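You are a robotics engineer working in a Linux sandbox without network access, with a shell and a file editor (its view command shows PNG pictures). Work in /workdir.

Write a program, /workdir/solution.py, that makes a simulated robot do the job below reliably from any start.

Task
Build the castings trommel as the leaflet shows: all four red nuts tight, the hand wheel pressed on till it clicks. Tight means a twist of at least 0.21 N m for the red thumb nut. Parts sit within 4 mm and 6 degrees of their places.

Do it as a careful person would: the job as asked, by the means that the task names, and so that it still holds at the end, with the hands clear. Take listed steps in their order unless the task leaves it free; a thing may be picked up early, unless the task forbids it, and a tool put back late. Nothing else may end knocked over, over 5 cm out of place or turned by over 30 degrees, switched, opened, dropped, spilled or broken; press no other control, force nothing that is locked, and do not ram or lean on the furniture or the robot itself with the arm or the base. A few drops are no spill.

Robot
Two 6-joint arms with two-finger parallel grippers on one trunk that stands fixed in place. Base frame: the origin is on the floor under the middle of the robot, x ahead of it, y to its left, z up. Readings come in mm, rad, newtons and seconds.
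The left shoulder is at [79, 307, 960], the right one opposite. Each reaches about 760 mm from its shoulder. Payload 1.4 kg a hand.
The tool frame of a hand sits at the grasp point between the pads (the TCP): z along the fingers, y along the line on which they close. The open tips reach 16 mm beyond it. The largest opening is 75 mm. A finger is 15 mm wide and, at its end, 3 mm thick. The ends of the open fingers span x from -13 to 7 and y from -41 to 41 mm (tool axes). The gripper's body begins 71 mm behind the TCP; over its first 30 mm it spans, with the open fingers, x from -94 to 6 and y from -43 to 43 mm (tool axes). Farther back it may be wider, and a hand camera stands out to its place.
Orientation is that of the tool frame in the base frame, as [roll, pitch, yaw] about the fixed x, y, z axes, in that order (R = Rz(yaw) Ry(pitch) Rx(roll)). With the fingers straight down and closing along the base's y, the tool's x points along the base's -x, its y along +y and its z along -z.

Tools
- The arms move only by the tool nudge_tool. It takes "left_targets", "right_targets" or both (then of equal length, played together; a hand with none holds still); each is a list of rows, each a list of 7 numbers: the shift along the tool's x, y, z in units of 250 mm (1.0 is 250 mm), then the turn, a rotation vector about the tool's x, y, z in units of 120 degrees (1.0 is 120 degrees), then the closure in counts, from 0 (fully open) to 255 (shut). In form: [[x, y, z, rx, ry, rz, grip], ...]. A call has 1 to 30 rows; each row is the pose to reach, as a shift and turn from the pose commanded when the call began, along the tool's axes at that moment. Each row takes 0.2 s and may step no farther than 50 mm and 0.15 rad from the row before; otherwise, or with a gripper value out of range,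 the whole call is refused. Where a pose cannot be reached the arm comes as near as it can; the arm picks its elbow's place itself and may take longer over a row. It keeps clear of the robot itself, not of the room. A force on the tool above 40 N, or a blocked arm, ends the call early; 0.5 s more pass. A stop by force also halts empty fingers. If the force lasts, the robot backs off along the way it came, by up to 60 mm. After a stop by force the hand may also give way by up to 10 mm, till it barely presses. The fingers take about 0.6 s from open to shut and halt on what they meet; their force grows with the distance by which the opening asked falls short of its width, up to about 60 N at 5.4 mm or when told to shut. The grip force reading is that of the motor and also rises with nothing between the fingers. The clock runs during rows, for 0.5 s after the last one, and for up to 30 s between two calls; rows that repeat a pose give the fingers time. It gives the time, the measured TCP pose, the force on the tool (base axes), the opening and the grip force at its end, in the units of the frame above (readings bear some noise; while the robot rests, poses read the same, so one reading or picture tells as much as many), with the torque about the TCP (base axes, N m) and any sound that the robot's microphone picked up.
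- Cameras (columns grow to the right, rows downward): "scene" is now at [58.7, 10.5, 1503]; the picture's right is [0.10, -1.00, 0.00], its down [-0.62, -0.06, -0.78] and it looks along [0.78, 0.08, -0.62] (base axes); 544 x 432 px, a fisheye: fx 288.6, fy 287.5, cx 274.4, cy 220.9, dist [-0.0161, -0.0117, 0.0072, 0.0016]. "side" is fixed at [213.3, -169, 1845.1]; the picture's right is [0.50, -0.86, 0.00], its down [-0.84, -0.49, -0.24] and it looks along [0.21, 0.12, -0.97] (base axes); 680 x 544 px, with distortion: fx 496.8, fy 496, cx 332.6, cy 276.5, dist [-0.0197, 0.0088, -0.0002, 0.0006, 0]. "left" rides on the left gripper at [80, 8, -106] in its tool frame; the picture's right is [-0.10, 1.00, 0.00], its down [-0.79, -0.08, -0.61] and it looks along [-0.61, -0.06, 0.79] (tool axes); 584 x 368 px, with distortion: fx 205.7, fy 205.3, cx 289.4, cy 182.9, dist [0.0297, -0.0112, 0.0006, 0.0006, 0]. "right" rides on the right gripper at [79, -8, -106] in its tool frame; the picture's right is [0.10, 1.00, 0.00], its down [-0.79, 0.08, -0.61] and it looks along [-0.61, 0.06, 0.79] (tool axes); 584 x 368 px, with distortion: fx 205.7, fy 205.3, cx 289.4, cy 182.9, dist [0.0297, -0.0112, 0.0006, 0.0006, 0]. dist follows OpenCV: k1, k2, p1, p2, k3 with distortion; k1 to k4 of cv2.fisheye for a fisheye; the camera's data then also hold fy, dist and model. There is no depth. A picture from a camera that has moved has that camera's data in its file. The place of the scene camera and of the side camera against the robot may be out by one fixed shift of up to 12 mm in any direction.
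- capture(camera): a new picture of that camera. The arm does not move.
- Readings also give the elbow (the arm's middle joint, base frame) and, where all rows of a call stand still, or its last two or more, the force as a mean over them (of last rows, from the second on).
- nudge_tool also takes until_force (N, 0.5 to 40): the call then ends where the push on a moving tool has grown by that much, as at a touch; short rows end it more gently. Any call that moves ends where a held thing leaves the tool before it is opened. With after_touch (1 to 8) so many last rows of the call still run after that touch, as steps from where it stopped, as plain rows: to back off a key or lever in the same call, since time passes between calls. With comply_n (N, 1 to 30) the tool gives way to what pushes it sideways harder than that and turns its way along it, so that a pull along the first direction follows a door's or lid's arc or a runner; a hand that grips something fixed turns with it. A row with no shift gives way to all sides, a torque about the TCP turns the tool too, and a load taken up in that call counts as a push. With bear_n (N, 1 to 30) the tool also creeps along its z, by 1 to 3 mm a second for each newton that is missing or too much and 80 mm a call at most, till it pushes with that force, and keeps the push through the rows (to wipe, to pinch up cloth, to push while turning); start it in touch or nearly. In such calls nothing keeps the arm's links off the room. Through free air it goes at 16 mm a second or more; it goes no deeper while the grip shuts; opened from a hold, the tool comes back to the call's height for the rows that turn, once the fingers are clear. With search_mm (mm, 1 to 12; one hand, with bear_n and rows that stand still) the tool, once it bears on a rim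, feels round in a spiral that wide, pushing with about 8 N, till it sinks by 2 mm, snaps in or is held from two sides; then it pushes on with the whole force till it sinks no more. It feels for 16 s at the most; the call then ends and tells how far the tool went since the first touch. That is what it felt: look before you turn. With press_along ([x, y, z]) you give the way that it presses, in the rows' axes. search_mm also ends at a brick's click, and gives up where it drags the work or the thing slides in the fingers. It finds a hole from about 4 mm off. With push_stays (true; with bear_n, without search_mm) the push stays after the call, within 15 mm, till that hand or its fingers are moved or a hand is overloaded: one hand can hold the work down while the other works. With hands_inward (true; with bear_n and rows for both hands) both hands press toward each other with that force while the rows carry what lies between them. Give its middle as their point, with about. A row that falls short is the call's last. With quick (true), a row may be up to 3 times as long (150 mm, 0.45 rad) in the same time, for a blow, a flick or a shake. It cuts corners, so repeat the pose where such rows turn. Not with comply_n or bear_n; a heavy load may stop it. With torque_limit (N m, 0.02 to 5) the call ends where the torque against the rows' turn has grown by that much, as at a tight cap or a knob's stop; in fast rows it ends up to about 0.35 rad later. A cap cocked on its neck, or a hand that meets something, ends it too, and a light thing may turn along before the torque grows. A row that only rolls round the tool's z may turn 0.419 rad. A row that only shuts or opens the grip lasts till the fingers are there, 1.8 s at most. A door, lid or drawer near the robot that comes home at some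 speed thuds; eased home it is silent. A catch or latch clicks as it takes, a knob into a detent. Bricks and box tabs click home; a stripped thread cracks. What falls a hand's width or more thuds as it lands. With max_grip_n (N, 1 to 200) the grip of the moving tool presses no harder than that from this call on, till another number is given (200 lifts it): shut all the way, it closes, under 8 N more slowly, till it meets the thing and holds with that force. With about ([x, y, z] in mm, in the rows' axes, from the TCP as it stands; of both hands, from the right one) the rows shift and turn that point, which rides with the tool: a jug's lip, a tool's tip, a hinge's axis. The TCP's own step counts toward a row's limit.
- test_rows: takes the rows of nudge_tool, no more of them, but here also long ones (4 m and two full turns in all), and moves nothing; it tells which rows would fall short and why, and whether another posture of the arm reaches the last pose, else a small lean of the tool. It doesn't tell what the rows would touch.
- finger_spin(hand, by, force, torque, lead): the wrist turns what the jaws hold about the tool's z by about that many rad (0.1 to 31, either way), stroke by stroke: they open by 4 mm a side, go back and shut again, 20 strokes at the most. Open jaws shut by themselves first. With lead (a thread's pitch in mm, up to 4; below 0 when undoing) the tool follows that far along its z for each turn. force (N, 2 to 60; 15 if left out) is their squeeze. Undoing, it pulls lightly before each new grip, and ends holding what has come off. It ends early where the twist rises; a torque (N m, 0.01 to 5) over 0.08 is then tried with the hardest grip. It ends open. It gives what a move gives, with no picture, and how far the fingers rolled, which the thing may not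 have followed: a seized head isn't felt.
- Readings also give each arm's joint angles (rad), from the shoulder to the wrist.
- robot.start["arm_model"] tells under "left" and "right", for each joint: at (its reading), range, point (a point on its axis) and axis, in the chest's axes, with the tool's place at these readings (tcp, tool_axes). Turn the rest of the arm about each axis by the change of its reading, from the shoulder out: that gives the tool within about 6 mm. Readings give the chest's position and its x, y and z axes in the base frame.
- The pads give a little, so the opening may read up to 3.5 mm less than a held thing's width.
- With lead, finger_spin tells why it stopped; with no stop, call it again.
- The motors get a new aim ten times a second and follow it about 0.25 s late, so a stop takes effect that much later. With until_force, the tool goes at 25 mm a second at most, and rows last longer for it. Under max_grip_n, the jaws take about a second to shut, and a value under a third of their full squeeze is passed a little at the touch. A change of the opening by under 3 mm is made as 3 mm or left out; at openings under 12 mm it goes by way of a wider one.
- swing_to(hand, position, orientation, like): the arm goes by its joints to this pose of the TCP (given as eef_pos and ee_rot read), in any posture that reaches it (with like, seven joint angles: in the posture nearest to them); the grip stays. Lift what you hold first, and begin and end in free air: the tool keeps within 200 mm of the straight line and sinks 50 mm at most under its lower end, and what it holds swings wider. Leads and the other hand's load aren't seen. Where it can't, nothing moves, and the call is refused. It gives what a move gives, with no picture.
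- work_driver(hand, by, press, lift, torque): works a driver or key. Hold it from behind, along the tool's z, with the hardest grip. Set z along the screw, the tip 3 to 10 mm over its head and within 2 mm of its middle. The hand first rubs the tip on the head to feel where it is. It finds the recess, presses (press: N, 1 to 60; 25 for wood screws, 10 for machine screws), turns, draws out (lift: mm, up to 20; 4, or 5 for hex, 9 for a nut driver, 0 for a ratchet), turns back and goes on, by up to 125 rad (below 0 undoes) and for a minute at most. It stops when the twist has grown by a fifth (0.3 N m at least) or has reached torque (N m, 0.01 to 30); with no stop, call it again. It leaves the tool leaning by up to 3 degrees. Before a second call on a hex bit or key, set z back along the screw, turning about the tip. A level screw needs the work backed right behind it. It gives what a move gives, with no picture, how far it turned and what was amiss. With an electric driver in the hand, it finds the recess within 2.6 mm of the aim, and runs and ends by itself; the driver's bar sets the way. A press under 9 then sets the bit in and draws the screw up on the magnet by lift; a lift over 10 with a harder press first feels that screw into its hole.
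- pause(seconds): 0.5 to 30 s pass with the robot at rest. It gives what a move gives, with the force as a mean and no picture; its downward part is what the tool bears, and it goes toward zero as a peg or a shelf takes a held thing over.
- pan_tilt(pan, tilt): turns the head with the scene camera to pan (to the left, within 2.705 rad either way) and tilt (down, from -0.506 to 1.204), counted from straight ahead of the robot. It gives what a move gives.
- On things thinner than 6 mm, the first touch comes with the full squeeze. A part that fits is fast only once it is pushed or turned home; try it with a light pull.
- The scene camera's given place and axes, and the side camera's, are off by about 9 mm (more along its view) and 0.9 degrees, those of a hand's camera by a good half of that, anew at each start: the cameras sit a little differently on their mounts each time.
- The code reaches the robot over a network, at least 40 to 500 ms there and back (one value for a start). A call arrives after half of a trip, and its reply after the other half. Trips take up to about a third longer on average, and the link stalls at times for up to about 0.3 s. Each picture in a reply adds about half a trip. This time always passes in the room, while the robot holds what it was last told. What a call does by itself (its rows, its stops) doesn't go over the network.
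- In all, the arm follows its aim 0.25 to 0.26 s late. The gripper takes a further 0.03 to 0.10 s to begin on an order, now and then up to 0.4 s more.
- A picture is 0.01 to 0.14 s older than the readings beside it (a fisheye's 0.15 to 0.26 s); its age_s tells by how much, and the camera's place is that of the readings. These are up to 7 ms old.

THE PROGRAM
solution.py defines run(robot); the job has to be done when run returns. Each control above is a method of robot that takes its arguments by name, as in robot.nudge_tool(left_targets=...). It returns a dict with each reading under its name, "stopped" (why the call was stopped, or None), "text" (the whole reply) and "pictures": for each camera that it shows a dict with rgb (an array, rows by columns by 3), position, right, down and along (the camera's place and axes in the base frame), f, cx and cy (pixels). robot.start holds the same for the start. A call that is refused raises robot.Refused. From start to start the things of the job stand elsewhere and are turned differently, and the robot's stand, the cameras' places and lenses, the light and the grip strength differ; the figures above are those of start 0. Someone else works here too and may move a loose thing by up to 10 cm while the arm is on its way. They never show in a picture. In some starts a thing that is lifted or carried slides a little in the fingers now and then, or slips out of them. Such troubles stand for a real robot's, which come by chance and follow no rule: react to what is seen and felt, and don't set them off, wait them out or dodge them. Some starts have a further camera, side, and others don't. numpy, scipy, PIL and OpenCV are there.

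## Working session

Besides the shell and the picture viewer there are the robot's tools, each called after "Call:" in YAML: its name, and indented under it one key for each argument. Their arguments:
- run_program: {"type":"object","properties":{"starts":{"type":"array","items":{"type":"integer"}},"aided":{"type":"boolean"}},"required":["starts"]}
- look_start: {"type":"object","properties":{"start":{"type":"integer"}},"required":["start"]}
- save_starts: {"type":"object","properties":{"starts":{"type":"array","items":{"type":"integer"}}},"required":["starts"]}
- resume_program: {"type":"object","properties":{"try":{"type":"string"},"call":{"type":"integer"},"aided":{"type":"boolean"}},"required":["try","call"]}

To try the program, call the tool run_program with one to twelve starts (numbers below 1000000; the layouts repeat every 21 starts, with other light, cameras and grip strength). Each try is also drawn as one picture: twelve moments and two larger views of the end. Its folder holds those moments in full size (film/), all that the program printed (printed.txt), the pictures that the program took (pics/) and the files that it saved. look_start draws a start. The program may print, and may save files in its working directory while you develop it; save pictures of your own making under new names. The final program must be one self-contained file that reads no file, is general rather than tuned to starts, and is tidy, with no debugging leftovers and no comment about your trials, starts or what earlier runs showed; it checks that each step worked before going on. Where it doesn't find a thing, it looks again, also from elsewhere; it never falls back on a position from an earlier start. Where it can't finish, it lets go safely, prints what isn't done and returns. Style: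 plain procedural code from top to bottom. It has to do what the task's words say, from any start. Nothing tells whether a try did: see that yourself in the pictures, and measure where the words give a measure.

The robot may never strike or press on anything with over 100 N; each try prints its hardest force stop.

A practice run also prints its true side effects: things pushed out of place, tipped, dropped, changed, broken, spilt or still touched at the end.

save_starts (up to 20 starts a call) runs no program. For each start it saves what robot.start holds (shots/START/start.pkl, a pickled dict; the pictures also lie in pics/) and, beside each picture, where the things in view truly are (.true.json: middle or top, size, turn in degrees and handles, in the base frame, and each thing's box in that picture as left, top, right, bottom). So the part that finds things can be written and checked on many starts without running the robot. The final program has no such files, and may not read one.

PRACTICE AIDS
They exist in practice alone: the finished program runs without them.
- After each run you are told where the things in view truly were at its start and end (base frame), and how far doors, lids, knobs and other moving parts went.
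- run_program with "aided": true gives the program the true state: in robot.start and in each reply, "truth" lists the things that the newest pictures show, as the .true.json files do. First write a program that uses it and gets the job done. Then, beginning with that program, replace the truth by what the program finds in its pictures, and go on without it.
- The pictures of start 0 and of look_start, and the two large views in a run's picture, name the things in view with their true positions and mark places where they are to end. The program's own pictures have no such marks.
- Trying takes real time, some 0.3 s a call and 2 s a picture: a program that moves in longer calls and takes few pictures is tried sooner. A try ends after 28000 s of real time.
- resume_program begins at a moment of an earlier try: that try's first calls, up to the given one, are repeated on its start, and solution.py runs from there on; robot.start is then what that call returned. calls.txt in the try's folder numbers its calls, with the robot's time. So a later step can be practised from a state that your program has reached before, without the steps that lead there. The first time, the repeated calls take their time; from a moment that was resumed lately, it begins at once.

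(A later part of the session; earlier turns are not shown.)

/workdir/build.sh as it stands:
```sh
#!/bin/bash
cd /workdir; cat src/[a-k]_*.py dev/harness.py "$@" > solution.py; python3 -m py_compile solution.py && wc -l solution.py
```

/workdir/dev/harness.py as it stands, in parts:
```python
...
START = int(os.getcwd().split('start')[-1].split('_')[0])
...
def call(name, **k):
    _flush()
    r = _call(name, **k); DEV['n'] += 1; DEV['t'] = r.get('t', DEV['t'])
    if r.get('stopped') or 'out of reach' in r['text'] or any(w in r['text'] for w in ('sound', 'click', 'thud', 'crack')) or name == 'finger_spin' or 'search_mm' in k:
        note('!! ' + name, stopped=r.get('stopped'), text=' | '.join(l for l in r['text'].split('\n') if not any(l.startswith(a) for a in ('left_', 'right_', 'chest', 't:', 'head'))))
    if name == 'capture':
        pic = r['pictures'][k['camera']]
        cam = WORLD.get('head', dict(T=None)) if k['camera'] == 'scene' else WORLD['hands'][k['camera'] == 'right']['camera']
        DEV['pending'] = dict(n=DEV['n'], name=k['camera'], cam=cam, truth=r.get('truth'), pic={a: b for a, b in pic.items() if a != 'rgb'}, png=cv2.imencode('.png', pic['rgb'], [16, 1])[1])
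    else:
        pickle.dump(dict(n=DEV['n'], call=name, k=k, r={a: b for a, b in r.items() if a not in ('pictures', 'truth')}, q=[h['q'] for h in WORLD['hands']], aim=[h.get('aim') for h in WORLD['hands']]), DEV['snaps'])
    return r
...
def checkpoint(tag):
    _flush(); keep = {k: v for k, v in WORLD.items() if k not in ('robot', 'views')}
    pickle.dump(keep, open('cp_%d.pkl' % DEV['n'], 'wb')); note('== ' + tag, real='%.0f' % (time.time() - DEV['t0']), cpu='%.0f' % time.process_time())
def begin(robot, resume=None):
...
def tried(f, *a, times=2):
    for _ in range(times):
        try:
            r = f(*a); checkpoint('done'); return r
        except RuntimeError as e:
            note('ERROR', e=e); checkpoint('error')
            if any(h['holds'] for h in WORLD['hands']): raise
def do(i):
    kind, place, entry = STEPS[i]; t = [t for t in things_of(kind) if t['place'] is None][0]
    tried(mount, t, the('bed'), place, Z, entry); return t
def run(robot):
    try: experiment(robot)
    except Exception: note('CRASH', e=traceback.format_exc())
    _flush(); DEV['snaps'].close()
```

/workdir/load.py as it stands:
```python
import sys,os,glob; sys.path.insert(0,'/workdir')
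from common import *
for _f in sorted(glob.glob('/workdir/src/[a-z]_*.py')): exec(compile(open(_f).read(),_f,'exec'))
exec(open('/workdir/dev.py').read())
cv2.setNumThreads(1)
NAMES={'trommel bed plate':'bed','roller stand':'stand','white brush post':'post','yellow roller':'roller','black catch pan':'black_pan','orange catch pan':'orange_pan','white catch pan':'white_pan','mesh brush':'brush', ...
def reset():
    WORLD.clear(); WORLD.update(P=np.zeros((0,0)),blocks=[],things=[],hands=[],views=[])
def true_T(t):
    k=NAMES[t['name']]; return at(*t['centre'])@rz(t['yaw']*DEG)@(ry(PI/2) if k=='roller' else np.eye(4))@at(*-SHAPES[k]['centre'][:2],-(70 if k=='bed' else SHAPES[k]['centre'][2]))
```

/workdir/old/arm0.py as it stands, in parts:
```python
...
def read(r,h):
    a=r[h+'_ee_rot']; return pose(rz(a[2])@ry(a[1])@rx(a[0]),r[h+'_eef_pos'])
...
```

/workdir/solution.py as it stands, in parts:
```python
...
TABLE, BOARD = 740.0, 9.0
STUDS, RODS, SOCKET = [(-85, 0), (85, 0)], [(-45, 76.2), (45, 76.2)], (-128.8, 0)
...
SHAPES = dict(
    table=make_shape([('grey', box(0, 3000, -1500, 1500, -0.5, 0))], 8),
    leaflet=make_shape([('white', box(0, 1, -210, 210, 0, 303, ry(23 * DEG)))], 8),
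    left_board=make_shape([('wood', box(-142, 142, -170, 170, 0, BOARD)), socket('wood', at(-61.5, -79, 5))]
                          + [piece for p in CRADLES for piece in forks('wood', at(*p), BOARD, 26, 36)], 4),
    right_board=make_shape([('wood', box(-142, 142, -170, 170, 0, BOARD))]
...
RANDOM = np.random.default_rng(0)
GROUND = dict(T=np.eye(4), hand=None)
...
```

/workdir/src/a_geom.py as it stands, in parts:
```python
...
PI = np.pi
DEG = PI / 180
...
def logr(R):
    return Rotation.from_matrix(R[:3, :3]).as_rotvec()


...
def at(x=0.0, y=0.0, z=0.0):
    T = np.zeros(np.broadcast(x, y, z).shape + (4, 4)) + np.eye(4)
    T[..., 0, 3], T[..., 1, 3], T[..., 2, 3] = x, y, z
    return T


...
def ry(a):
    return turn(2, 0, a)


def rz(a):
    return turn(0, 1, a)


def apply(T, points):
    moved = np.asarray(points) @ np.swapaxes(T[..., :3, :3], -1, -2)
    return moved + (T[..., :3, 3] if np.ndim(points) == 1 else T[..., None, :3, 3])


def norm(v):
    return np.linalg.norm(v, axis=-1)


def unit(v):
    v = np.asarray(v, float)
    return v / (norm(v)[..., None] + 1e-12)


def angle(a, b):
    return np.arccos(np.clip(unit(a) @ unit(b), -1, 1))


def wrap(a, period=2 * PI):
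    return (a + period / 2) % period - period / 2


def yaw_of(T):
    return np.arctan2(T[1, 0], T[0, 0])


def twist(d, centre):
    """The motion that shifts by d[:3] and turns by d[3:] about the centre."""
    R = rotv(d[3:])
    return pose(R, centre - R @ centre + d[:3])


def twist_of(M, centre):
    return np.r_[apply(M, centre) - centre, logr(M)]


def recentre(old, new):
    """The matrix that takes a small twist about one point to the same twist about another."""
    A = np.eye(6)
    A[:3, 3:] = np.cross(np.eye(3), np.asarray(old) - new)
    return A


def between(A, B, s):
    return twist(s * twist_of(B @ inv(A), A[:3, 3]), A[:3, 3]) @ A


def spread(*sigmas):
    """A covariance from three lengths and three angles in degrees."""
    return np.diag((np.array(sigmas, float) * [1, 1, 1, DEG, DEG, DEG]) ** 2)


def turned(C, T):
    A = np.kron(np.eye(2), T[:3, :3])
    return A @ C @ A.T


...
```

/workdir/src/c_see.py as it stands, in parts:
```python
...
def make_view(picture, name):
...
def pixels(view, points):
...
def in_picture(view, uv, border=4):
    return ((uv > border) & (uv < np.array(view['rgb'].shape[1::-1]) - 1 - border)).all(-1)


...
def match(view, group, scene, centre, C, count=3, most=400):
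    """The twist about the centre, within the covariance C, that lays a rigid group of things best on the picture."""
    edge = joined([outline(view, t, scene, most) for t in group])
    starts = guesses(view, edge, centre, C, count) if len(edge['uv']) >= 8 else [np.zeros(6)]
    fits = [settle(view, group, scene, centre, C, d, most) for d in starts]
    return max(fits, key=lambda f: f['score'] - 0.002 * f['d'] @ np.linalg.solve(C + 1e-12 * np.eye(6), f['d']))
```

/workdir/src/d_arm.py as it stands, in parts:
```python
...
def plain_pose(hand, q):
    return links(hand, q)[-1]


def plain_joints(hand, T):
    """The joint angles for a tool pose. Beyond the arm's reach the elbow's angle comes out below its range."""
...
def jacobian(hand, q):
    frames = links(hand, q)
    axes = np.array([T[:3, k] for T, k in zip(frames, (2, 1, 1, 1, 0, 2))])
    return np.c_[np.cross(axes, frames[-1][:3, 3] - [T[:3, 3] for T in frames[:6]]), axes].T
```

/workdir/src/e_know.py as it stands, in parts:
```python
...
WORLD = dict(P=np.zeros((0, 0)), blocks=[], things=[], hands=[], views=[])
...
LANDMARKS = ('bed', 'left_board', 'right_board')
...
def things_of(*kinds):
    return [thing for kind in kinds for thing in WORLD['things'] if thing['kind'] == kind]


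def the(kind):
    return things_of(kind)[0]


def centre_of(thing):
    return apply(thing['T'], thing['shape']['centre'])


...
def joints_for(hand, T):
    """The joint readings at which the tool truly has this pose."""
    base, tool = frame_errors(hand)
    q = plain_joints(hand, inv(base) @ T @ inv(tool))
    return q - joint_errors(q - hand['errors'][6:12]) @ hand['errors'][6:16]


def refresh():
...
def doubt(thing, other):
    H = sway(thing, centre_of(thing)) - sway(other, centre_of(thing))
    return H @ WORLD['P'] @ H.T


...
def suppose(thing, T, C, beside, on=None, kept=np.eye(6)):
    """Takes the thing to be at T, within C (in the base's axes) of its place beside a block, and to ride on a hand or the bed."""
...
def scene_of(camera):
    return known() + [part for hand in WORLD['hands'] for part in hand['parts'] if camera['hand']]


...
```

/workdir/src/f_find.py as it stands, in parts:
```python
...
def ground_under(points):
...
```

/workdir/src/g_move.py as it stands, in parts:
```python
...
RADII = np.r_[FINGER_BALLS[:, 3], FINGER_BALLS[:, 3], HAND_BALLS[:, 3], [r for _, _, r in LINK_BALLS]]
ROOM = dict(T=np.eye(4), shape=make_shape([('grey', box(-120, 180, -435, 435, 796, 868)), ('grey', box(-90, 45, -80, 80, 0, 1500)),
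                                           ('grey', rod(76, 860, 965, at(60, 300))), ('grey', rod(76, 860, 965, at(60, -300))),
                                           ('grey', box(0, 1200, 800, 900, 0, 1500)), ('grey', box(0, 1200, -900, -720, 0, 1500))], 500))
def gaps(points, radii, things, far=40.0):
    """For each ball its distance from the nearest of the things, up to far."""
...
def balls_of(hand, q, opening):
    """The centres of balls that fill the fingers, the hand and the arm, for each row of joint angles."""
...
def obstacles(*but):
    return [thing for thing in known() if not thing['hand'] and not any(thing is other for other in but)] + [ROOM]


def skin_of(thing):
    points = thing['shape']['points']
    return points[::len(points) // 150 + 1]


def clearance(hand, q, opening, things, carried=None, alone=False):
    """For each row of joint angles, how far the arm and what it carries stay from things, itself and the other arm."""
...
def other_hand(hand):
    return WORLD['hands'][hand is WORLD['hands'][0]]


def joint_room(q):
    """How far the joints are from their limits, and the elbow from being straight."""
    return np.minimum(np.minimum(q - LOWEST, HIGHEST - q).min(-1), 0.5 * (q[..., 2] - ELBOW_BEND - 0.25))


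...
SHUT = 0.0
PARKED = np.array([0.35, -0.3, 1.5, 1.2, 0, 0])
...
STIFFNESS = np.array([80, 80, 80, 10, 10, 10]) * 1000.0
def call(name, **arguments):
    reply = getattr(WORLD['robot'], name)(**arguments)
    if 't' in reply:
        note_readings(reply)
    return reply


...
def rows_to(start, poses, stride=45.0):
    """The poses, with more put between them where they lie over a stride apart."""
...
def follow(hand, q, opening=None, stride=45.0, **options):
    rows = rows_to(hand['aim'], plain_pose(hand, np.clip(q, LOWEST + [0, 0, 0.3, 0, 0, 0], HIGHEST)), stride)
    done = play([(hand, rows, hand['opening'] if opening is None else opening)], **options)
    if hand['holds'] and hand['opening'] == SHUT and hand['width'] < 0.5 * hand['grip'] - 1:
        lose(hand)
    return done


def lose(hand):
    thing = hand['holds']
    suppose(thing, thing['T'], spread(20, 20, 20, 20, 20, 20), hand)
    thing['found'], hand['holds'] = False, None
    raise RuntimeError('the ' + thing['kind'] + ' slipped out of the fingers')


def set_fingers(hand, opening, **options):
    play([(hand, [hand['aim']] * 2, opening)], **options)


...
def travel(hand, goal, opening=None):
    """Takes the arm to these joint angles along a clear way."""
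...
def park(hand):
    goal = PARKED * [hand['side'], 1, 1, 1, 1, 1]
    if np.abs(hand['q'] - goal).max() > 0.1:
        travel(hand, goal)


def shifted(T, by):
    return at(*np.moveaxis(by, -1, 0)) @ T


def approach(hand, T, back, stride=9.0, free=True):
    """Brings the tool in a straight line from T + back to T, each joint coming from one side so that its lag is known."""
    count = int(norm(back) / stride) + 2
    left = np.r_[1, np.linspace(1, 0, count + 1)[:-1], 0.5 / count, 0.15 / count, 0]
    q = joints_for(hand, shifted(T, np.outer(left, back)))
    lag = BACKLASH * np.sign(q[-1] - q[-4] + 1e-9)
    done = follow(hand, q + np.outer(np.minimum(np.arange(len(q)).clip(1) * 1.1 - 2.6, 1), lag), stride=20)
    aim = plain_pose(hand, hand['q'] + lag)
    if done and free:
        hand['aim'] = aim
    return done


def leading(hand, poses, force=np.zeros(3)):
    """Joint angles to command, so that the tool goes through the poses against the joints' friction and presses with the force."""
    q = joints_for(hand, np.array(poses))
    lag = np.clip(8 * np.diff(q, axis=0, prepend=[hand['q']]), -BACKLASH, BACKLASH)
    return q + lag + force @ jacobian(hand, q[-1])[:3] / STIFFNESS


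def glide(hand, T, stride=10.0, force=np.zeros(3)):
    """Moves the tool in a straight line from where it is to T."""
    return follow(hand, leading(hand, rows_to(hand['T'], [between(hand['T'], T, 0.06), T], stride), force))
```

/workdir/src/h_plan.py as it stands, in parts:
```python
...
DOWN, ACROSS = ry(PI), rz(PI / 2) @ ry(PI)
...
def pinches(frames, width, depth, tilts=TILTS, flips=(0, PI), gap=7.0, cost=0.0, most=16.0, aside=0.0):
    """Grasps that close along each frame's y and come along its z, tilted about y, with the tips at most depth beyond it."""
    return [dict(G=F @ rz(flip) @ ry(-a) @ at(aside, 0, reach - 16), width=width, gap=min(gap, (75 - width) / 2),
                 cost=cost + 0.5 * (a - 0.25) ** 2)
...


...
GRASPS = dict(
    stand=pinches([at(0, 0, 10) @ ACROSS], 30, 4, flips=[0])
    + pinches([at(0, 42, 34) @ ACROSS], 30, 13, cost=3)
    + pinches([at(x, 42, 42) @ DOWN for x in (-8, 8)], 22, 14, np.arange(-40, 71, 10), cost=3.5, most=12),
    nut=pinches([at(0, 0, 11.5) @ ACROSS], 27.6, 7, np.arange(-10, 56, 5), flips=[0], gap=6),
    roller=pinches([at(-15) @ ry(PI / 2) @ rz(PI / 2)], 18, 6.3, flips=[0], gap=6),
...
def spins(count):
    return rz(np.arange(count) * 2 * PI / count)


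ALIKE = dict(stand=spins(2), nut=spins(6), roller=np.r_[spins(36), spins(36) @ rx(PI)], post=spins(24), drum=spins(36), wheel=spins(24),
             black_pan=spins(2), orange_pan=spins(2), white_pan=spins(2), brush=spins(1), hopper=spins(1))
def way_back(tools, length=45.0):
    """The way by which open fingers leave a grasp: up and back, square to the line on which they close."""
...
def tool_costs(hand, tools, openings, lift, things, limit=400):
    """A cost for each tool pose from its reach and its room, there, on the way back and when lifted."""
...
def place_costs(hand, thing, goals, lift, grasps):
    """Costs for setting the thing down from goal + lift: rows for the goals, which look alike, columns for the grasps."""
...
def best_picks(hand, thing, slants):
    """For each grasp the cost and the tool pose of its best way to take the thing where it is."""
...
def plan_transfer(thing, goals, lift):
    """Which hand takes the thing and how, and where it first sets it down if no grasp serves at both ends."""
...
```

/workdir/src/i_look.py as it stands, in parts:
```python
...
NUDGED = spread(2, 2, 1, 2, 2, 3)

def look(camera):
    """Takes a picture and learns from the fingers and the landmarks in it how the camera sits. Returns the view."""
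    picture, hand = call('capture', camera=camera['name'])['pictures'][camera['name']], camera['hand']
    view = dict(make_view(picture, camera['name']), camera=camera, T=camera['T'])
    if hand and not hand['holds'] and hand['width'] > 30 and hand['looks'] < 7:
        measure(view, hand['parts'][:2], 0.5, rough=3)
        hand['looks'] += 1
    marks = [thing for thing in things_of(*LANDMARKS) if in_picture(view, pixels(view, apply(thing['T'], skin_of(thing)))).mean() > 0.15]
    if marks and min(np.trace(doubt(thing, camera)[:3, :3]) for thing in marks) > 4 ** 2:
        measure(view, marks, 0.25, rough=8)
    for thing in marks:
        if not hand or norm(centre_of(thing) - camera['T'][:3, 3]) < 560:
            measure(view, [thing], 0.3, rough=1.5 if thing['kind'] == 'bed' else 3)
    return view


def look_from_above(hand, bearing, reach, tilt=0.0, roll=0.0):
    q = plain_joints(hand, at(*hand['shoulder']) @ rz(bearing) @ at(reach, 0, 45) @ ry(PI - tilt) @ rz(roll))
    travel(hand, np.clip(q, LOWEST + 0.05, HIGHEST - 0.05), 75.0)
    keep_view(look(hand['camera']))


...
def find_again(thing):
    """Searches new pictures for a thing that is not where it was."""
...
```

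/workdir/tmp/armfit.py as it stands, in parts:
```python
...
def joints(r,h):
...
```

```bash
cd /workdir && cat > src/j_act.py <<'E'


# ---------------------------------------------------------------- taking and setting

ROUND = ('nut', 'roller', 'post', 'drum', 'wheel')
PADS = 9 * Z


def in_fingers(thing, hand, slide, turn):
    """The covariance of a held thing that may slide and turn between the pads."""
    A = recentre(apply(hand['T'], PADS), centre_of(thing))
    return A @ turned(spread(slide, min(0.4 * slide, 0.5), slide, min(turn, 1.0), turn, min(turn, 1.0)), hand['T']) @ A.T


def take_hold(thing, hand, G):
    """The fingers have shut on the thing, which squares it to their pads."""
    free = np.array([1, 0, 1, 0, 1, 0])
    A = recentre(apply(hand['T'], PADS), centre_of(thing)) @ np.kron(np.eye(2), hand['T'][:3, :3])
    T = hand['T'] @ twist(free * twist_of(inv(hand['T']) @ thing['T'] @ G, PADS), PADS) @ inv(G)
    suppose(thing, T, in_fingers(thing, hand, 1.0, 1.2), thing, hand, A * free @ inv(A))
    hand.update(holds=thing, grip=hand['width'])


def sight(hand, thing, loose=NUDGED):
    """Measures a thing that is not held with the hand's camera. Tells whether it is there."""
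    thing['found'] = measure(look(hand['camera'], thing), [thing], 0.33, loose)['good']
    return thing['found']


def reach_for(hand, thing, grasp, opening):
    """Puts the open fingers round the thing, with the tool at this pose in the thing's frame."""
    tool = thing['T'] @ grasp
    travel(hand, joints_for(hand, shifted(tool, way_back(tool))), opening)
    if not sight(hand, thing):
        raise RuntimeError('the ' + thing['kind'] + ' is not where it was')
    level_out(thing)
    tool = thing['T'] @ grasp
    approach(hand, shifted(tool, way_back(tool, 20)), way_back(tool, 20))
    approach(hand, tool, way_back(tool, 20), free=False)
    note('at grasp', miss=inv(tool)[:3, :3] @ (hand['T'] - tool)[:3, 3])


def pick_up(thing, plan):
    hand = plan['hand']
    park(other_hand(hand))
    reach_for(hand, thing, plan['tool'], plan['opening'])
    set_fingers(hand, SHUT, max_grip_n=200)
    note('shut', width=hand['width'], due=plan['width'])
    if abs(hand['width'] + 1 - plan['width']) > 4:
        open_up(hand)
        thing['found'] = False
        raise RuntimeError('the fingers missed the ' + thing['kind'])
    take_hold(thing, hand, plan['G'])
    skin = apply(thing['T'], skin_of(thing))
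    lift = next((h for h in (40, 70, 100) if gaps(skin + h * Z, 0.0, things_of(*LANDMARKS)).min() > 4), 140)
    glide(hand, shifted(hand['T'], lift * Z), 8)


def open_up(hand):
    """Eases the arm, opens the fingers as far as there is room and draws them back."""
    thing, hand['holds'] = hand['holds'], None
    openings = np.minimum(hand['width'] + np.array([15, 12, 9, 7]), 75)
    room = clearance(hand, np.array([hand['q']] * 4), openings, obstacles(), alone=True)
    rows = rows_to(hand['aim'], [plain_pose(hand, hand['q'])] * 5)
    opening = openings[np.minimum(room, min(room[-1] - 0.3, 1)).argmax()]
    if thing:
        suppose(thing, thing['T'], spread(1, 1, 1.5, 1.5, 1.5, 1.5), thing)
    play([(hand, rows, np.r_[np.full(len(rows) - 3, hand['opening']), np.full(3, opening)])])
    glide(hand, shifted(hand['T'], way_back(hand['T'])))


def watch(thing, view):
    """Checks in the view of the hand that holds it whether the thing has slid or swung in the fingers."""
    hand, scene = thing['hand'], [other for other in scene_of(view['camera']) if other is not thing]
    pivot, options = hand['T'] @ at(*PADS), []
    for swing, slide, turn in [(0, 0.2, 0.3)] + [(a, 3.5, 8) for a in np.arange(-4, 5) * 16 * DEG]:
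        trial = dict(thing, T=pivot @ ry(swing) @ inv(pivot) @ thing['T'])
        fit = match(view, [trial], scene + [trial], centre_of(trial), doubt(thing, view['camera']) + in_fingers(trial, hand, slide, turn), 2, 200)
        options.append((fit['score'] - 0.07 * (slide > 1) - 0.04 * abs(swing), twist(fit['d'], fit['centre']) @ trial['T']))
    best = max(options, key=lambda option: option[0])
    note('watch', s=np.array([o[0] for o in options]) * 100, moved=twist_of(inv(hand['T']) @ best[1] @ inv(thing['T']) @ hand['T'], PADS) / [1, 1, 1, DEG, DEG, DEG])
    if best[0] < 0.27:
        lose(hand)
    if best is not options[0]:
        suppose(thing, best[1], in_fingers(thing, hand, 1.5, 2.5), hand, hand)
    return best is not options[0]


def onlooker(hand, point, axis):
    """Takes the free hand to where its camera sees this point beside the other hand's work. Tells whether there is such a place."""
    worker, count = other_hand(hand), 2500
    bearing, tilt, roll, u, v, distance = RANDOM.uniform((-PI, 0, -PI, -0.7, -0.65, 150), (PI, 1.5, PI, 0.7, -0.2, 330), (count, 6)).T
    tools = rz(bearing) @ ry(PI - tilt) @ rz(roll)
    sights = ((tools @ hand['camera']['local'])[:, :3, :3] @ unit(np.c_[u, v, np.ones(count)])[..., None])[..., 0]
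    eyes = point - distance[:, None] * sights
    q = joints_for(hand, shifted(tools, eyes - (tools @ hand['camera']['local'])[:, :3, 3]))
    alike = unit(np.cross(sights, axis)) @ unit(np.cross(point - worker['camera']['T'][:3, 3], axis))
    costs = distance / 100 + alike ** 2 + 3 * (sights @ axis + 0.45 * axis[2]) ** 2 + np.where(joint_room(q) > 0.1, 0, np.inf)
    balls, things = balls_of(worker, worker['q'][None], worker['width'])[0], obstacles()
    for k in np.argsort(costs)[:min(150, np.isfinite(costs).sum())]:
        line = eyes[k] + np.arange(0, distance[k] - 25, 5)[:, None] * sights[k]
        if (gaps(line, 0.0, things).min() > 6 and (norm(line[:, None] - balls) - RADII).min() > 6
                and clearance(hand, q[k][None], hand['opening'], things + [worker['holds']])[0] > 28):
            travel(hand, q[k])
            return True
    return False


def tool_at(thing, goal, height):
    """The pose of the tool that holds the thing this high over its place."""
    return goal['base']['T'] @ at(z=height) @ goal['place'] @ inv(thing['local'])


def offset_of(thing, goal):
    return (inv(goal['base']['T']) @ thing['T'] - goal['place'])[:3, 3]


def like_places(thing, goal):
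    return goal['place'] @ (spins(24) if thing['kind'] == 'nut' else ALIKE[thing['kind']])


def axis_of(goal):
    return goal['base']['T'][:3, 2]


def misfit(thing, goal):
    """How far the thing is from its place: the shift of its middle and its turn."""
    places = goal['base']['T'] @ like_places(thing, goal)
    nearest = places[(places[:, :3, :3] * thing['T'][:3, :3]).sum((1, 2)).argmax()]
    turn = angle(nearest[:3, 2], thing['T'][:3, 2]) if thing['kind'] in ROUND else norm(logr(thing['T'] @ inv(nearest)))
    return centre_of(thing) - apply(nearest, thing['shape']['centre']), turn


def bring_over(thing, goal):
    """Carries the held thing to a little over its place. Returns the goal, turned as the grasp suits it."""
    hand, height = thing['hand'], goal['entry'] + 22
    for _ in range(3):
        places, grasp = like_places(thing, goal), dict(G=inv(thing['local']), width=hand['width'])
        costs = sum(np.minimum(place_costs(hand, thing, goal['base']['T'] @ at(z=slack) @ places, axis_of(goal) * (height - slack), [grasp]), 100)
                    for slack in (0, 3))
        if costs.min() >= 200:
            break
        goal = dict(goal, place=places[costs.argmin()])
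        travel(hand, joints_for(hand, tool_at(thing, goal, height)))
        view = look(hand['camera'], goal['base'])
        watch(thing, view)
        measure(view, [thing], 0.3)
        if misfit(thing, goal)[1] < 10 * DEG:
            return goal
    raise RuntimeError('the ' + thing['kind'] + ' has swung too far in the fingers')


def rub(hand, tool, axis, length, width, force, turn=0.0, count=27):
    """Presses against the axis and rubs to and fro about this tool pose, in strokes along the way that the arm gives most."""
    J = np.cross(axis, jacobian(hand, hand['q'])[:3].T)
    across, k = np.linalg.eigh(J.T / STIFFNESS @ J)[1][:, -1] * RANDOM.choice([1, -1]), np.arange(count) + 1
    shifts = np.outer(length * np.sin(k * PI / 3), np.cross(axis, across)) + np.outer(np.linspace(-width, width, count), across)
    poses = [twist(np.r_[shift, axis * turn * np.sin(n * PI / 4.5)], tool[:3, 3]) @ tool for n, shift in zip(k, shifts)]
    follow(hand, leading(hand, poses + [tool, shifted(tool, -0.5 * axis)], -force * axis))


def enter(thing, goal):
    """Sets the held thing onto its stud or into its socket: by sight, and by rubbing where it comes down on the rim."""
    hand, axis, entry = thing['hand'], axis_of(goal), goal['entry']
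    helper, helped, inside = other_hand(hand), False, max(entry - 4, 2.5)
    for attempt in range(7):
        approach(hand, tool_at(thing, goal, entry + 6), 12 * axis)
        if not helped and (attempt or thing['kind'] in ('post', 'hopper', 'wheel')):
            helped = onlooker(helper, apply(goal['base']['T'], goal['place'][:3, 3] + (entry + 3) * Z), axis)
        view = look(hand['camera'], goal['base'])
        if watch(thing, view):
            measure(view, [thing], 0.3)
        if helped:
            measure(look(helper['camera'], goal['base']), [thing], 0.3, in_fingers(thing, hand, 0.5, 0.7))
        note('hover', off=offset_of(thing, goal) - entry * Z, helped=helped)
        approach(hand, tool_at(thing, goal, entry - 1.5), 11 * axis, 5, force=-2.5 * axis)
        note('peck', off=offset_of(thing, goal) - entry * Z)
        for size in (1.0, 1.5)[:1 + attempt]:
            height = offset_of(thing, goal)[2]
            if height > inside:
                rub(hand, tool_at(thing, goal, height), axis, 4.5 * size, 2 * size, 2.5)
                note('rub', off=offset_of(thing, goal) - entry * Z)
        offset = offset_of(thing, goal)
        if offset[2] < inside and norm(offset[:2]) < 8:
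            return
    raise RuntimeError('the ' + thing['kind'] + ' does not go in')


def seat(thing, goal):
    """Lowers the held thing the rest of the way, and shakes it down where it sticks."""
    hand, axis = thing['hand'], axis_of(goal)
    glide(hand, tool_at(thing, goal, 0), 7, -2 * axis)
    note('down', off=offset_of(thing, goal))
    for force in (3, 4, 7):
        height = offset_of(thing, goal)[2]
        if height > 0.3 + 0.4 * force:
            rub(hand, tool_at(thing, goal, min(height / 2, 3)), axis, 2 + force, force / 2, force, 3 * DEG, 18)
            note('shaken', off=offset_of(thing, goal))


def set_down(thing, goal):
    hand = thing['hand']
    goal = bring_over(thing, goal)
    enter(thing, goal)
    park(other_hand(hand))
    seat(thing, goal)
    open_up(hand)
    sight(hand, thing)
    note('left', good=thing['found'], shift=misfit(thing, goal)[0], turn=misfit(thing, goal)[1] / DEG)


def loose_goal(spot):
    return dict(base=the('table'), place=inv(the('table')['T']) @ spot, entry=9)


def fetch(thing, goal):
    """Takes the thing in a grasp with which it can go to its place, by way of a free spot if need be."""
    for _ in range(4):
        if not thing['found']:
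            find_again(thing)
        plan = plan_transfer(thing, goal['base']['T'] @ at(z=1) @ like_places(thing, goal), axis_of(goal) * (goal['entry'] + 22))
        note('plan ' + thing['kind'], hand=plan['hand']['name'], cost=plan['total'], k=plan['number'], spot=plan['spot'] is not None)
        pick_up(thing, plan)
        if plan['spot'] is None:
            return
        set_down(thing, loose_goal(plan['spot']))
    raise RuntimeError('the ' + thing['kind'] + ' could not be brought within reach')


def mount(thing, goal):
    fetch(thing, goal)
    set_down(thing, goal)
    suppose(thing, thing['T'], np.zeros((6, 6)), thing, the('bed'))
    thing['place'] = goal['place']


# ---------------------------------------------------------------- nuts

def plan_strokes(nut, seat):
    """The hand, and the tool poses in the frame of the nut's seat, for the longest clear clockwise stroke."""
    grasps, options = np.array([grasp['G'] for grasp in GRASPS['nut']]), []
    poses = spins(48)[::-1, None] @ grasps
    for hand in WORLD['hands']:
        costs = tool_costs(hand, seat @ poses, 39.0, 8 * Z, obstacles(nut) + [ROOM], poses.size)
        for count in range(5, 26):
            rows = (np.arange(48)[:, None] + np.arange(count)) % 48
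            worth = count * (1 - 0.3 * (grasps[:, 0, 2] ** 2 + grasps[:, 1, 2] ** 2)) / (1 + 0.5 * costs[rows].max(1))
            first, k = np.unravel_index(worth.argmax(), worth.shape)
            options.append((worth.max(), hand, poses[rows[first], k], (count, k, costs[rows[first], k].max())))
    worth, hand, stroke, info = max(options, key=lambda option: option[0])
    note('plan strokes', hand=hand['name'], cost=info[2], k=info[1] + 100 * info[0], spot=False)
    if worth == 0:
        raise RuntimeError('there is no room to turn a nut')
    return hand, stroke


def twist_on(hand, point):
    """The clockwise twist in N m with which the arm bears about the upright through this point, from the lag of its joints."""
    rates = np.linalg.solve(recentre(hand['T'][:3, 3], point) @ jacobian(hand, hand['q']), [0, 0, 0, 0, 0, -1])
    return STIFFNESS * (plain_joints(hand, hand['aim']) - hand['q']) @ rates / 1000
E
cat > src/k_job.py <<'E'


# ---------------------------------------------------------------- the job

STEPS = ([('stand', at(*p, 14), 28.5) for p in STUDS] + [('nut', at(*p, 26 + 7.5), 9) for p in STUDS]
         + [('roller', at(x, y, 58.7) @ ry(PI / 2), 26) for x in (85, -85) for y in (42, -42)]
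         + [('black_pan', at(-33.9, 0, 14), 5), ('orange_pan', at(33.9, 0, 14), 5), ('white_pan', at(126.2, 0, 14), 5)]
         + [('post', at(*p, 14), 126) for p in RODS] + [('brush', at(0, 67.2, 108), 32)] + [('nut', at(*p, 124 + 7.5), 9) for p in RODS]
         + [('drum', at(-90, 0, 115.8) @ ry(PI / 2), 5), ('hopper', at(-124.8, 0, 14), 24), ('wheel', at(z=192), 12)])
E
python3 - <<'E'
def sub(f,a,b,n=1):
    s=open(f).read(); assert a in s,(f,a); open(f,'w').write(s.replace(a,b) if n==0 else s.replace(a,b,n))
f='src/g_move.py'
sub(f,"def approach(hand, T, back, stride=9.0, free=True):","def approach(hand, T, back, stride=9.0, free=True, force=None):")
sub(f,"""    done = follow(hand, q + np.outer(np.minimum(np.arange(len(q)).clip(1) * 1.1 - 2.6, 1), lag), stride=20)
    aim = plain_pose(hand, hand['q'] + lag)
    if done and free:
        hand['aim'] = aim
    return done
""","""    q += np.outer(np.minimum(np.arange(len(q)).clip(1) * 1.1 - 2.6, 1), lag)
    if force is not None:
        q = np.r_[q, q[-1] + np.outer([0.3, 0.7, 1], force @ jacobian(hand, q[-1])[:3] / STIFFNESS)]
    if follow(hand, q, stride=20) and free and force is None:
        hand['aim'] = plain_pose(hand, hand['q'] + lag)
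""")
sub(f,"suppose(thing, thing['T'], spread(20, 20, 20, 20, 20, 20), hand)","suppose(thing, thing['T'], spread(20, 20, 20, 20, 20, 20), GROUND)")
f='src/i_look.py'
s=open(f).read(); i=s.index('def look(camera)'); j=s.index('def look_from_above')
s=s[:i]+'''def look(camera, target=None):
    """Takes a picture and learns how the camera sits from the fingers and the landmarks, or the one by the target. Returns the view."""
    picture, hand = call('capture', camera=camera['name'])['pictures'][camera['name']], camera['hand']
    view = dict(make_view(picture, camera['name']), camera=camera, T=camera['T'])
    if hand and not hand['holds'] and hand['width'] > 30 and hand['looks'] < 7:
        measure(view, hand['parts'][:2], 0.5, rough=3)
        hand['looks'] += 1
    marks = [thing for thing in things_of(*LANDMARKS) if in_picture(view, pixels(view, apply(thing['T'], skin_of(thing)))).mean() > 0.15
             and not (hand and norm(centre_of(thing) - camera['T'][:3, 3]) > 560)]
    if marks and min(np.trace(doubt(thing, camera)[:3, :3]) for thing in marks) > 4 ** 2:
        measure(view, marks, 0.25, rough=8)
    if target and ground_under(centre_of(target)) > TABLE + BOARD:
        marks = things_of('bed')
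    for thing in marks[::-1]:
        measure(view, [thing], 0.3, rough=1.5 if thing['kind'] == 'bed' else 3)
    return view


'''+s[j:]
open(f,'w').write(s)
f='dev/harness.py'
s=open(f).read(); i=s.index('def do(i)'); j=s.index('def run(robot)')
s=s[:i]+'''def step(i):
    kind, place, entry = STEPS[i]
    return [t for t in things_of(kind) if t['place'] is None][0], dict(base=the('drum' if kind == 'wheel' else 'bed'), place=place, entry=entry)
def do(i):
    t, goal = step(i); tried(mount, t, goal); return t
'''+s[j:]
s=s.replace("('sound', 'click', 'thud', 'crack')","('heard', 'sound', 'click', 'thud', 'crack')")
open(f,'w').write(s)
E
cat > tmp/dry.py <<'E'
exec(open('/workdir/load.py').read())
def loadw(s):
    reset(); WORLD.update(pickle.load(open('/workdir/tmp/d%d.pkl'%s,'rb')))
    for t in WORLD['things']: t['shape']=SHAPES[t['kind']]
    for b in WORLD['blocks']:
        if 'hand' in b: b.setdefault('on',b['hand'])
    for h in WORLD['hands']: h['q']=PARKED*[h['side'],1,1,1,1,1]; h['aim']=plain_pose(h,h['q'])
    refresh()
CNT=dict(rows=0,calls=0,looks=0)
def play(moves,**o):
    for h,poses,op in moves:
        D=inv(np.r_[[h['aim']],np.asarray(poses)[:-1]])@np.asarray(poses)
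        assert norm(D[:,:3,3]).max()<50 and Rotation.from_matrix(D[:,:3,:3]).magnitude().max()<.15
        op=np.broadcast_to(op,len(poses))[-1]
        h.update(aim=poses[-1],opening=op,q=plain_joints(h,poses[-1]),width=op if op else WORLD.get('due',0)); CNT['rows']+=len(poses); CNT['calls']+=1
    refresh(); return True
def look(c,t=None): CNT['looks']+=1
def measure(*a,**k): return dict(good=True,score=1)
def level_out(t): pass
def watch(*a): return False
def rub(hand,tool,axis,*a): glide(hand,shifted(tool,-5*axis))
OUT=[]
def note(tag,**k):
    if tag.startswith('plan'): OUT.append('%s %s%.1f#%d%s'%(tag[5:8],k['hand'][0],k['cost'],k['k'],'*'*k['spot']))
_ol=onlooker
def onlooker(h,p,a):
    r=_ol(h,p,a); OUT.append('eye%.0f'%(r*norm(h['camera']['T'][:3,3]-p))); return r
_pu=pick_up
def pick_up(t,p): WORLD['due']=p['width']; _pu(t,p)
BACKLASH=BACKLASH*1e-3; STIFFNESS=STIFFNESS*1e3
if sys.argv[0].endswith('dry.py'):
  for s in map(int,sys.argv[1:]):
    loadw(s); OUT.clear(); t0=time.time(); CNT.update(rows=0,calls=0,looks=0)
    bed=the('bed')
    if os.environ.get('BX'):
        bed['local']=at(float(os.environ['BX']),(the('left_board')['T'][1,3]+the('right_board')['T'][1,3])/2,bed['T'][2,3])@rz(-PI/2); refresh()
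    for kind,place,entry in STEPS:
        t=[t for t in things_of(kind) if t['place'] is None][0]; goal=dict(base=the('drum' if kind=='wheel' else 'bed'),place=place,entry=entry)
        try:
            if not t['found']: raise RuntimeError('nf '+kind)
            mount(t,goal)
        except RuntimeError as e:
            OUT.append('FAIL(%s)'%e)
            for h in WORLD['hands']: h.update(holds=None,q=PARKED*[h['side'],1,1,1,1,1]); h['aim']=plain_pose(h,h['q'])
        t.update(hand=None,on=None,local=goal['base']['T']@place@at(z=-7.5*(kind=='nut')),place=place,found=True); refresh()
        if kind=='nut':
            try: plan_strokes(t,t['T'])
            except RuntimeError as e: OUT.append('FAIL(%s)'%e)
    print(s,'y%.0f %.0fs'%(bed['T'][1,3],time.time()-t0),list(CNT.values()),' '.join(OUT),flush=True)
E
export OMP_NUM_THREADS=1 OPENBLAS_NUM_THREADS=1; cat tmp/par.sh; nproc; python3 tmp/dry.py 12 11
```

```text
export OMP_NUM_THREADS=1 OPENBLAS_NUM_THREADS=1; (python3 $1 0 1 2 3 4 5 6 7 8 9 10 > tmp/o1.txt 2>&1 &  python3 $1 11 12 13 14 15 16 17 18 19 20 > tmp/o2.txt 2>&1; wait); cat tmp/o1.txt tmp/o2.txt
1
12 y64 17s [2157, 245, 80] sta l3.5#47 sta l0.7#5 nut l0.5#8 str l0.5#706 nut r0.5#8 str r0.5#706 rol l0.2#7 rol l0.1#7 rol l0.1#7 rol l0.1#7 bla r0.3#76 ora r0.3#94 whi r0.3#34 pos l0.3#7 eye220 pos r0.3#7 eye177 bru r1.9#18 nut l0.4#7 str l0.0#1909 nut r0.5#9 str l0.0#1711 dru l1.7#1 hop l0.0#19 eye212 whe r0.1#12 eye238
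11 y20 19s [2333, 267, 87] sta l3.5#47 sta l3.5#72 nut r0.5#8 str l0.5#706 nut r0.4#5 str r0.5#706 rol l0.2#8 rol l0.1#7 rol l0.1#7 rol l0.1#7 bla r0.3#95 ora r0.3#94 whi r0.3#34 pos l0.3#7 eye169 pos l0.3#7 eye155 bru r5.0#17* bru l0.6#48 nut r0.6#12 str l0.0#1813 nut r0.5#8 str r0.1#1712 dru l5.5#8* dru l0.5#3 hop l0.1#7 eye0 whe r0.1#12 eye222
```

```bash
cd /workdir && cat > tmp/st.py <<'E'
exec(open('/workdir/tmp/dry.py').read())
loadw(12); bed=the('bed')
for t,(k,p,e) in zip(things_of('stand'),STEPS): t.update(local=bed['T']@p)
refresh()
for hand,px in zip(WORLD['hands'],(-85,85)):
  for depth in (7,4.5):
    for op in (35,39):
      for tilt in (10,15,20,25):
        G=pinches([at(0,0,11.5)@ACROSS],27.6,depth,[tilt],flips=[0])[0]['G']
        tools=bed['T']@at(px,0,26)@spins(24)@G; q=joints_for(hand,tools)
        c=clearance(hand,q,np.full(24,op),obstacles(),alone=True)
        if px<0 or (depth,op)==(4.5,35): print(hand['name'][0],depth,op,tilt,' '.join('%4.1f'%x if r>0.08 else '   .' for x,r in zip(c,joint_room(q))))
E
export OMP_NUM_THREADS=1 OPENBLAS_NUM_THREADS=1; python3 tmp/st.py; python3 snap.py 010_start75 60 67 --raw --s 1.6 --crop 100,40,484,368
```

```text
l 7 35 10 -7.7  2.1 -0.4  2.8 -0.0  0.6  4.1    .    .    .    .    .    .    .    .    . -0.0  0.6  4.1  0.6 -3.9 -7.5 -3.7 -3.6
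l 7 35 15 -2.4  4.8  1.7  2.6  2.1  2.0  4.1    .    .    .    .    .    .    .    .    .  2.1  2.0  4.1  2.0  0.5  0.1  1.7  4.2
l 7 35 20  4.5  4.0  3.4  0.9  4.0  1.3  4.0    .    .    .    .    .    .    .    .    .  4.0  1.3  4.0  1.3  4.0  0.9  3.4  4.0
l 7 35 25  5.0  3.0  1.0  1.8  2.8  0.6    .    .    .    .    .    .    .    .    .    .  2.8  0.6  3.0  0.6  2.8  1.8  1.0  3.0
l 7 39 10 -8.6  2.0 -1.4  1.3  1.0  0.4  2.1    .    .    .    .    .    .    .    .    .  1.0  0.4  2.1  0.4 -3.9 -7.4 -3.7 -3.6
l 7 39 15 -3.5  4.4  0.7  1.5  2.3  1.0  2.1    .    .    .    .    .    .    .    .    .  2.3  1.0  2.1  1.0 -1.4  0.5  0.7  4.3
l 7 39 20  3.4  4.0  2.4 -0.5  2.6 -0.6  2.1    .    .    .    .    .    .    .    .    .  2.6 -0.6  2.1 -0.6  2.6 -0.5  2.4  4.0
l 7 39 25  5.0  3.0  0.0  0.4  1.1 -1.3    .    .    .    .    .    .    .    .    .    .  1.1 -1.3  2.1 -1.3  1.1  0.4  0.0  3.0
l 4.5 35 10 -7.4  3.0 -0.0  3.1  0.4  2.4  4.1    .    .    .    .    .    .    .    .    .  0.4  2.4  4.1  2.4 -3.7 -7.1 -3.3 -3.2
l 4.5 35 15 -1.8  5.6  2.3  2.4  2.7  1.9  4.1    .    .    .    .    .    .    .    .    .  2.7  1.9  4.1  1.9  0.7  0.8  2.3  4.8
l 4.5 35 20  5.3  6.5  2.6  0.5  3.9  1.1  4.1    .    .    .    .    .    .    .    .    .  3.9  1.1  4.1  1.1  3.9  0.5  2.6  5.8
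l 4.5 35 25  5.0  3.8  0.2  2.5  2.0  0.4    .    .    .    .    .    .    .    .    .    .  2.0  0.4  4.1  0.4  2.0  2.5  0.2  3.8
l 4.5 39 10 -8.4  2.5 -1.0  2.5  1.3  0.5  2.1    .    .    .    .    .    .    .    .    .  1.3  0.5  2.1  0.5 -3.7 -7.0 -3.3 -3.2
l 4.5 39 15 -2.9  4.7  1.3  1.0  2.8  1.0  2.1    .    .    .    .    .    .    .    .    .  2.8  1.0  2.1  1.0 -1.1  1.0  1.3  5.1
l 4.5 39 20  4.2  5.7  1.6 -0.9  2.2 -0.9  2.1    .    .    .    .    .    .    .    .    .  2.2 -0.8  2.1 -0.9  2.2 -0.9  1.6  5.1
l 4.5 39 25  5.0  3.3 -0.8  1.0  1.9 -1.6    .    .    .    .    .    .    .    .    .    .  1.9 -1.6  2.1 -1.6  1.9  1.0 -0.8  3.3
r 4.5 35 10 -7.4 -3.2 -3.3 -7.0 -3.7  2.4  4.1  2.4  0.4  3.1 -0.0    .    .    .    .    .    .    .    .  2.4  0.4  3.1 -0.0  3.0
r 4.5 35 15 -1.8  4.8  2.3  0.8  0.7  1.8  4.1  1.9  2.7  2.4    .    .    .    .    .    .    .    .    .    .  2.7  2.4  2.3  5.6
r 4.5 35 20  5.3  6.5  2.6  0.5  3.9  1.1  3.4  1.1  3.9  0.5    .    .    .    .    .    .    .    .    .    .  3.9  0.5  2.6  6.5
r 4.5 35 25  5.0  3.8  0.2  2.5  2.0 -7.7 -1.4  0.4  2.0  2.5    .    .    .    .    .    .    .    .    .    .  2.0  2.5  0.2  3.8
```

View /workdir/tmp/v.png

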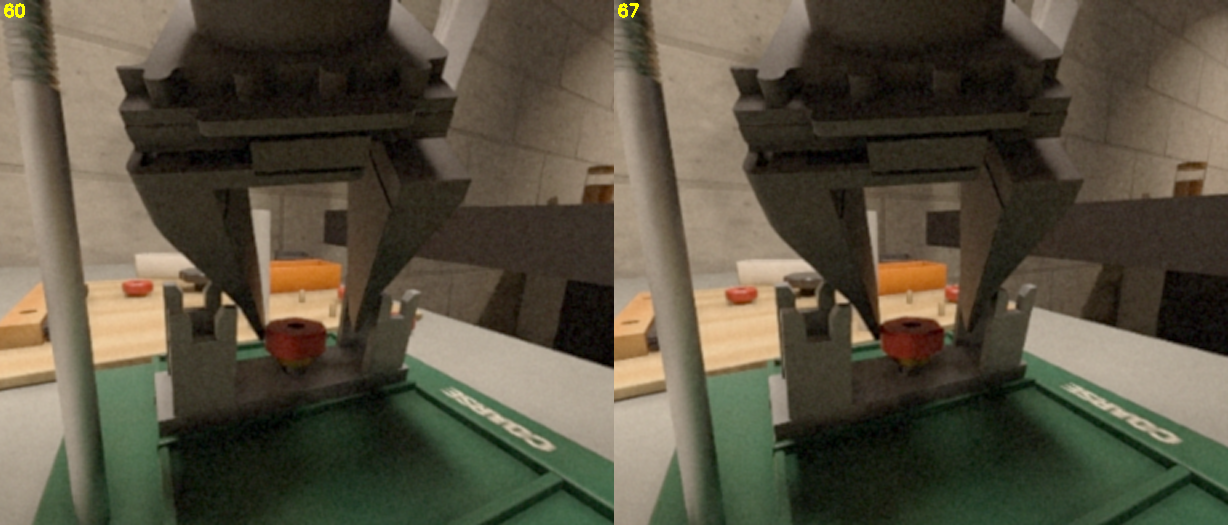

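```bash
cd /workdir && sed -i 's/seat @ poses, 39.0/seat @ poses, 36.0/; s/(1 + 0.5 \* costs\[rows\].max(1))/(1 + 0.2 * costs[rows].max(1))/' src/j_act.py && cat > dev/x3.py <<'E'
def nut_height(hand, nut, seat):
    bed = the('bed'); L = inv(seat) @ inv(bed['T']) @ nut['T']
    suppose(nut, bed['T'] @ seat @ at(z=L[2, 3]) @ rz(yaw_of(L)), spread(0.4, 0.4, 1.5, 0.7, 0.7, 15), bed, bed)
    f = measure(look(hand['camera'], bed), [nut], 0.3); L = inv(seat) @ inv(bed['T']) @ nut['T']
    return np.r_[L[2, 3], wrap(yaw_of(L), PI / 3) / DEG, f['score'] * 100]
def tight_test(i, light, top):
    nut = do(i); bed = the('bed'); seat = nut['place'] @ at(z=-7.5)
    hand, stroke = plan_strokes(nut, bed['T'] @ seat); park(other_hand(hand))
    poses = lambda: bed['T'] @ seat @ at(z=1) @ stroke
    point = lambda: (bed['T'] @ seat)[:3, 3]
    miss = lambda k: twist_of(hand['T'] @ inv(poses()[k]), point() + 11 * Z) / [1, 1, 1, DEG, DEG, DEG]
    travel(hand, joints_for(hand, shifted(poses()[0], way_back(poses()[0]))), 38); note('before', h=nut_height(hand, nut, seat))
    approach(hand, shifted(poses()[0], 25 * Z), 15 * Z); approach(hand, poses()[0], 25 * Z); checkpoint('at nut'); hits = 0
    for n in range(14):
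        h = nut_height(hand, nut, seat); m0 = miss(0)
        set_fingers(hand, SHUT, max_grip_n=light); w = hand['width']
        follow(hand, leading(hand, poses()[1:], -1.5 * Z), torque_limit=1.0); M = twist_on(hand, point())
        note('stroke', h=h, m0=m0, m1=miss(-1), M=M, w=np.array([w, hand['width']]))
        play([(hand, [hand['aim']] * 2, 38.0)])
        follow(hand, leading(hand, np.r_[poses()[-2:0:-1], [between(poses()[1], poses()[0], s) for s in (0.7, 1)]]), torque_limit=1.0)
        hits += M > 0.17 or h[0] < 0.3
        if hits >= 2: break
    note('final', h=nut_height(hand, nut, seat)); set_fingers(hand, SHUT, max_grip_n=200); T0 = hand['T']; out = []
    for k in range(1, 25):
        follow(hand, leading(hand, [twist(np.r_[0, 0, 0, 0, 0, -0.025 * k], point()) @ T0])); M = twist_on(hand, point())
        out.append('%.1f:%.2f/%.2f' % (-logr(hand['T'] @ inv(T0))[2] / DEG, M, hand['torque'][2]))
        if M > top: break
    note('creep', r=' '.join(out)); open_up(hand); note('after', h=nut_height(hand, nut, seat)); checkpoint('tight')
def wheel_test():
    for i in (0, 1, 4, 5, 6, 7, 16): do(i)
    wheel, goal = step(18); drum = the('drum'); fetch(wheel, goal); hand = wheel['hand']; helper = other_hand(hand)
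    goal = bring_over(wheel, goal); axis = axis_of(goal); checkpoint('over')
    approach(hand, tool_at(wheel, goal, 20), 12 * axis)
    if onlooker(helper, apply(drum['T'], 207 * Z), axis):
        v = look(helper['camera'], drum); measure(v, [drum], 0.3); measure(v, [wheel], 0.3, in_fingers(wheel, hand, 0.5, 0.7))
    costs, tools = best_picks(helper, drum, [0]); reach_for(helper, drum, inv(drum['T']) @ tools[costs.argmin()], 28); set_fingers(helper, SHUT, max_grip_n=200)
    H = helper['T']; follow(helper, leading(helper, [shifted(H, -Z)] * 2, -8 * Z)); checkpoint('held')
    measure(look(hand['camera'], drum), [drum], 0.3, NUDGED); axis = axis_of(goal)
    approach(hand, tool_at(wheel, goal, 18), 11 * axis); note('hover', off=offset_of(wheel, goal))
    approach(hand, tool_at(wheel, goal, 10.5), 11 * axis, 5, force=-2.5 * axis); note('peck', off=offset_of(wheel, goal)); look(helper['camera'], drum)
    rub(hand, tool_at(wheel, goal, offset_of(wheel, goal)[2]), axis, 6, 2.5, 3); note('rub', off=offset_of(wheel, goal)); look(helper['camera'], drum); checkpoint('rubbed')
    last = 3
    for F in (6, 10, 14, 18, 22, 26, 30):
        T = tool_at(wheel, goal, offset_of(wheel, goal)[2] - 1); fs = np.linspace(last, F, 4)[1:]; last = F
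        moves = [(h, rows_to(h['aim'], plain_pose(h, np.array([leading(h, [P], f * w)[0] for f in fs]))), SHUT) for h, P, w in ((hand, T, -axis), (helper, H, 0.2 * axis - 0.6 * Z))]
        play(moves); note('press', F=F, off=offset_of(wheel, goal), tilt=misfit(wheel, goal)[1] / DEG, helper=(helper['T'] - H)[:3, 3])
        if offset_of(wheel, goal)[2] < -8: break
    look(helper['camera'], drum)
    play([(h, rows_to(h['aim'], [between(h['aim'], plain_pose(h, h['q']), s) for s in np.linspace(0.2, 1, 5)]), SHUT) for h in (hand, helper)]); note('eased', off=offset_of(wheel, goal))
    open_up(hand); open_up(helper); sight(hand, drum); sight(hand, wheel); note('left', shift=misfit(wheel, goal)[0]); checkpoint('end')
def experiment(robot):
    begin(robot); k = (START - 33) // 21
    if k == 0: do(0); tight_test(2, 6, 0.5)
    if k == 1: do(1); tight_test(3, 10, 2.0)
    if k == 2: do(0); tight_test(2, 15, 1.0)
    if k == 3: do(1); tight_test(3, 6, 1.5)
    if k in (0, 1, 2, 3): do(8); do(9); do(10); do(17)
    if k in (4, 5, 6): do(11); do(12); do(13); tight_test(14 + k % 2, (8, 12, 25)[k - 4], 2.0)
    if k in (7, 8, 9): wheel_test()
    if k in (10, 11):
        for i in (17, 0, 1, 8, 9, 10, 2, 3): do(i)
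E
export OMP_NUM_THREADS=1 OPENBLAS_NUM_THREADS=1; python3 tmp/dry.py 12; ./build.sh dev/x3.py
```

```text
12 y64 17s [2157, 245, 80] sta l3.5#47 sta l0.7#5 nut l0.5#8 str l2.5#2506 nut r0.5#8 str r2.5#2506 rol l0.2#7 rol l0.1#7 rol l0.1#7 rol l0.1#7 bla r0.3#76 ora r0.3#94 whi r0.3#34 pos l0.3#7 eye220 pos r0.3#7 eye177 bru r1.9#18 nut l0.4#7 str l0.4#2109 nut r0.5#9 str l0.0#1711 dru l1.7#1 hop l0.0#19 eye212 whe r0.1#12 eye238
1804 solution.py
```

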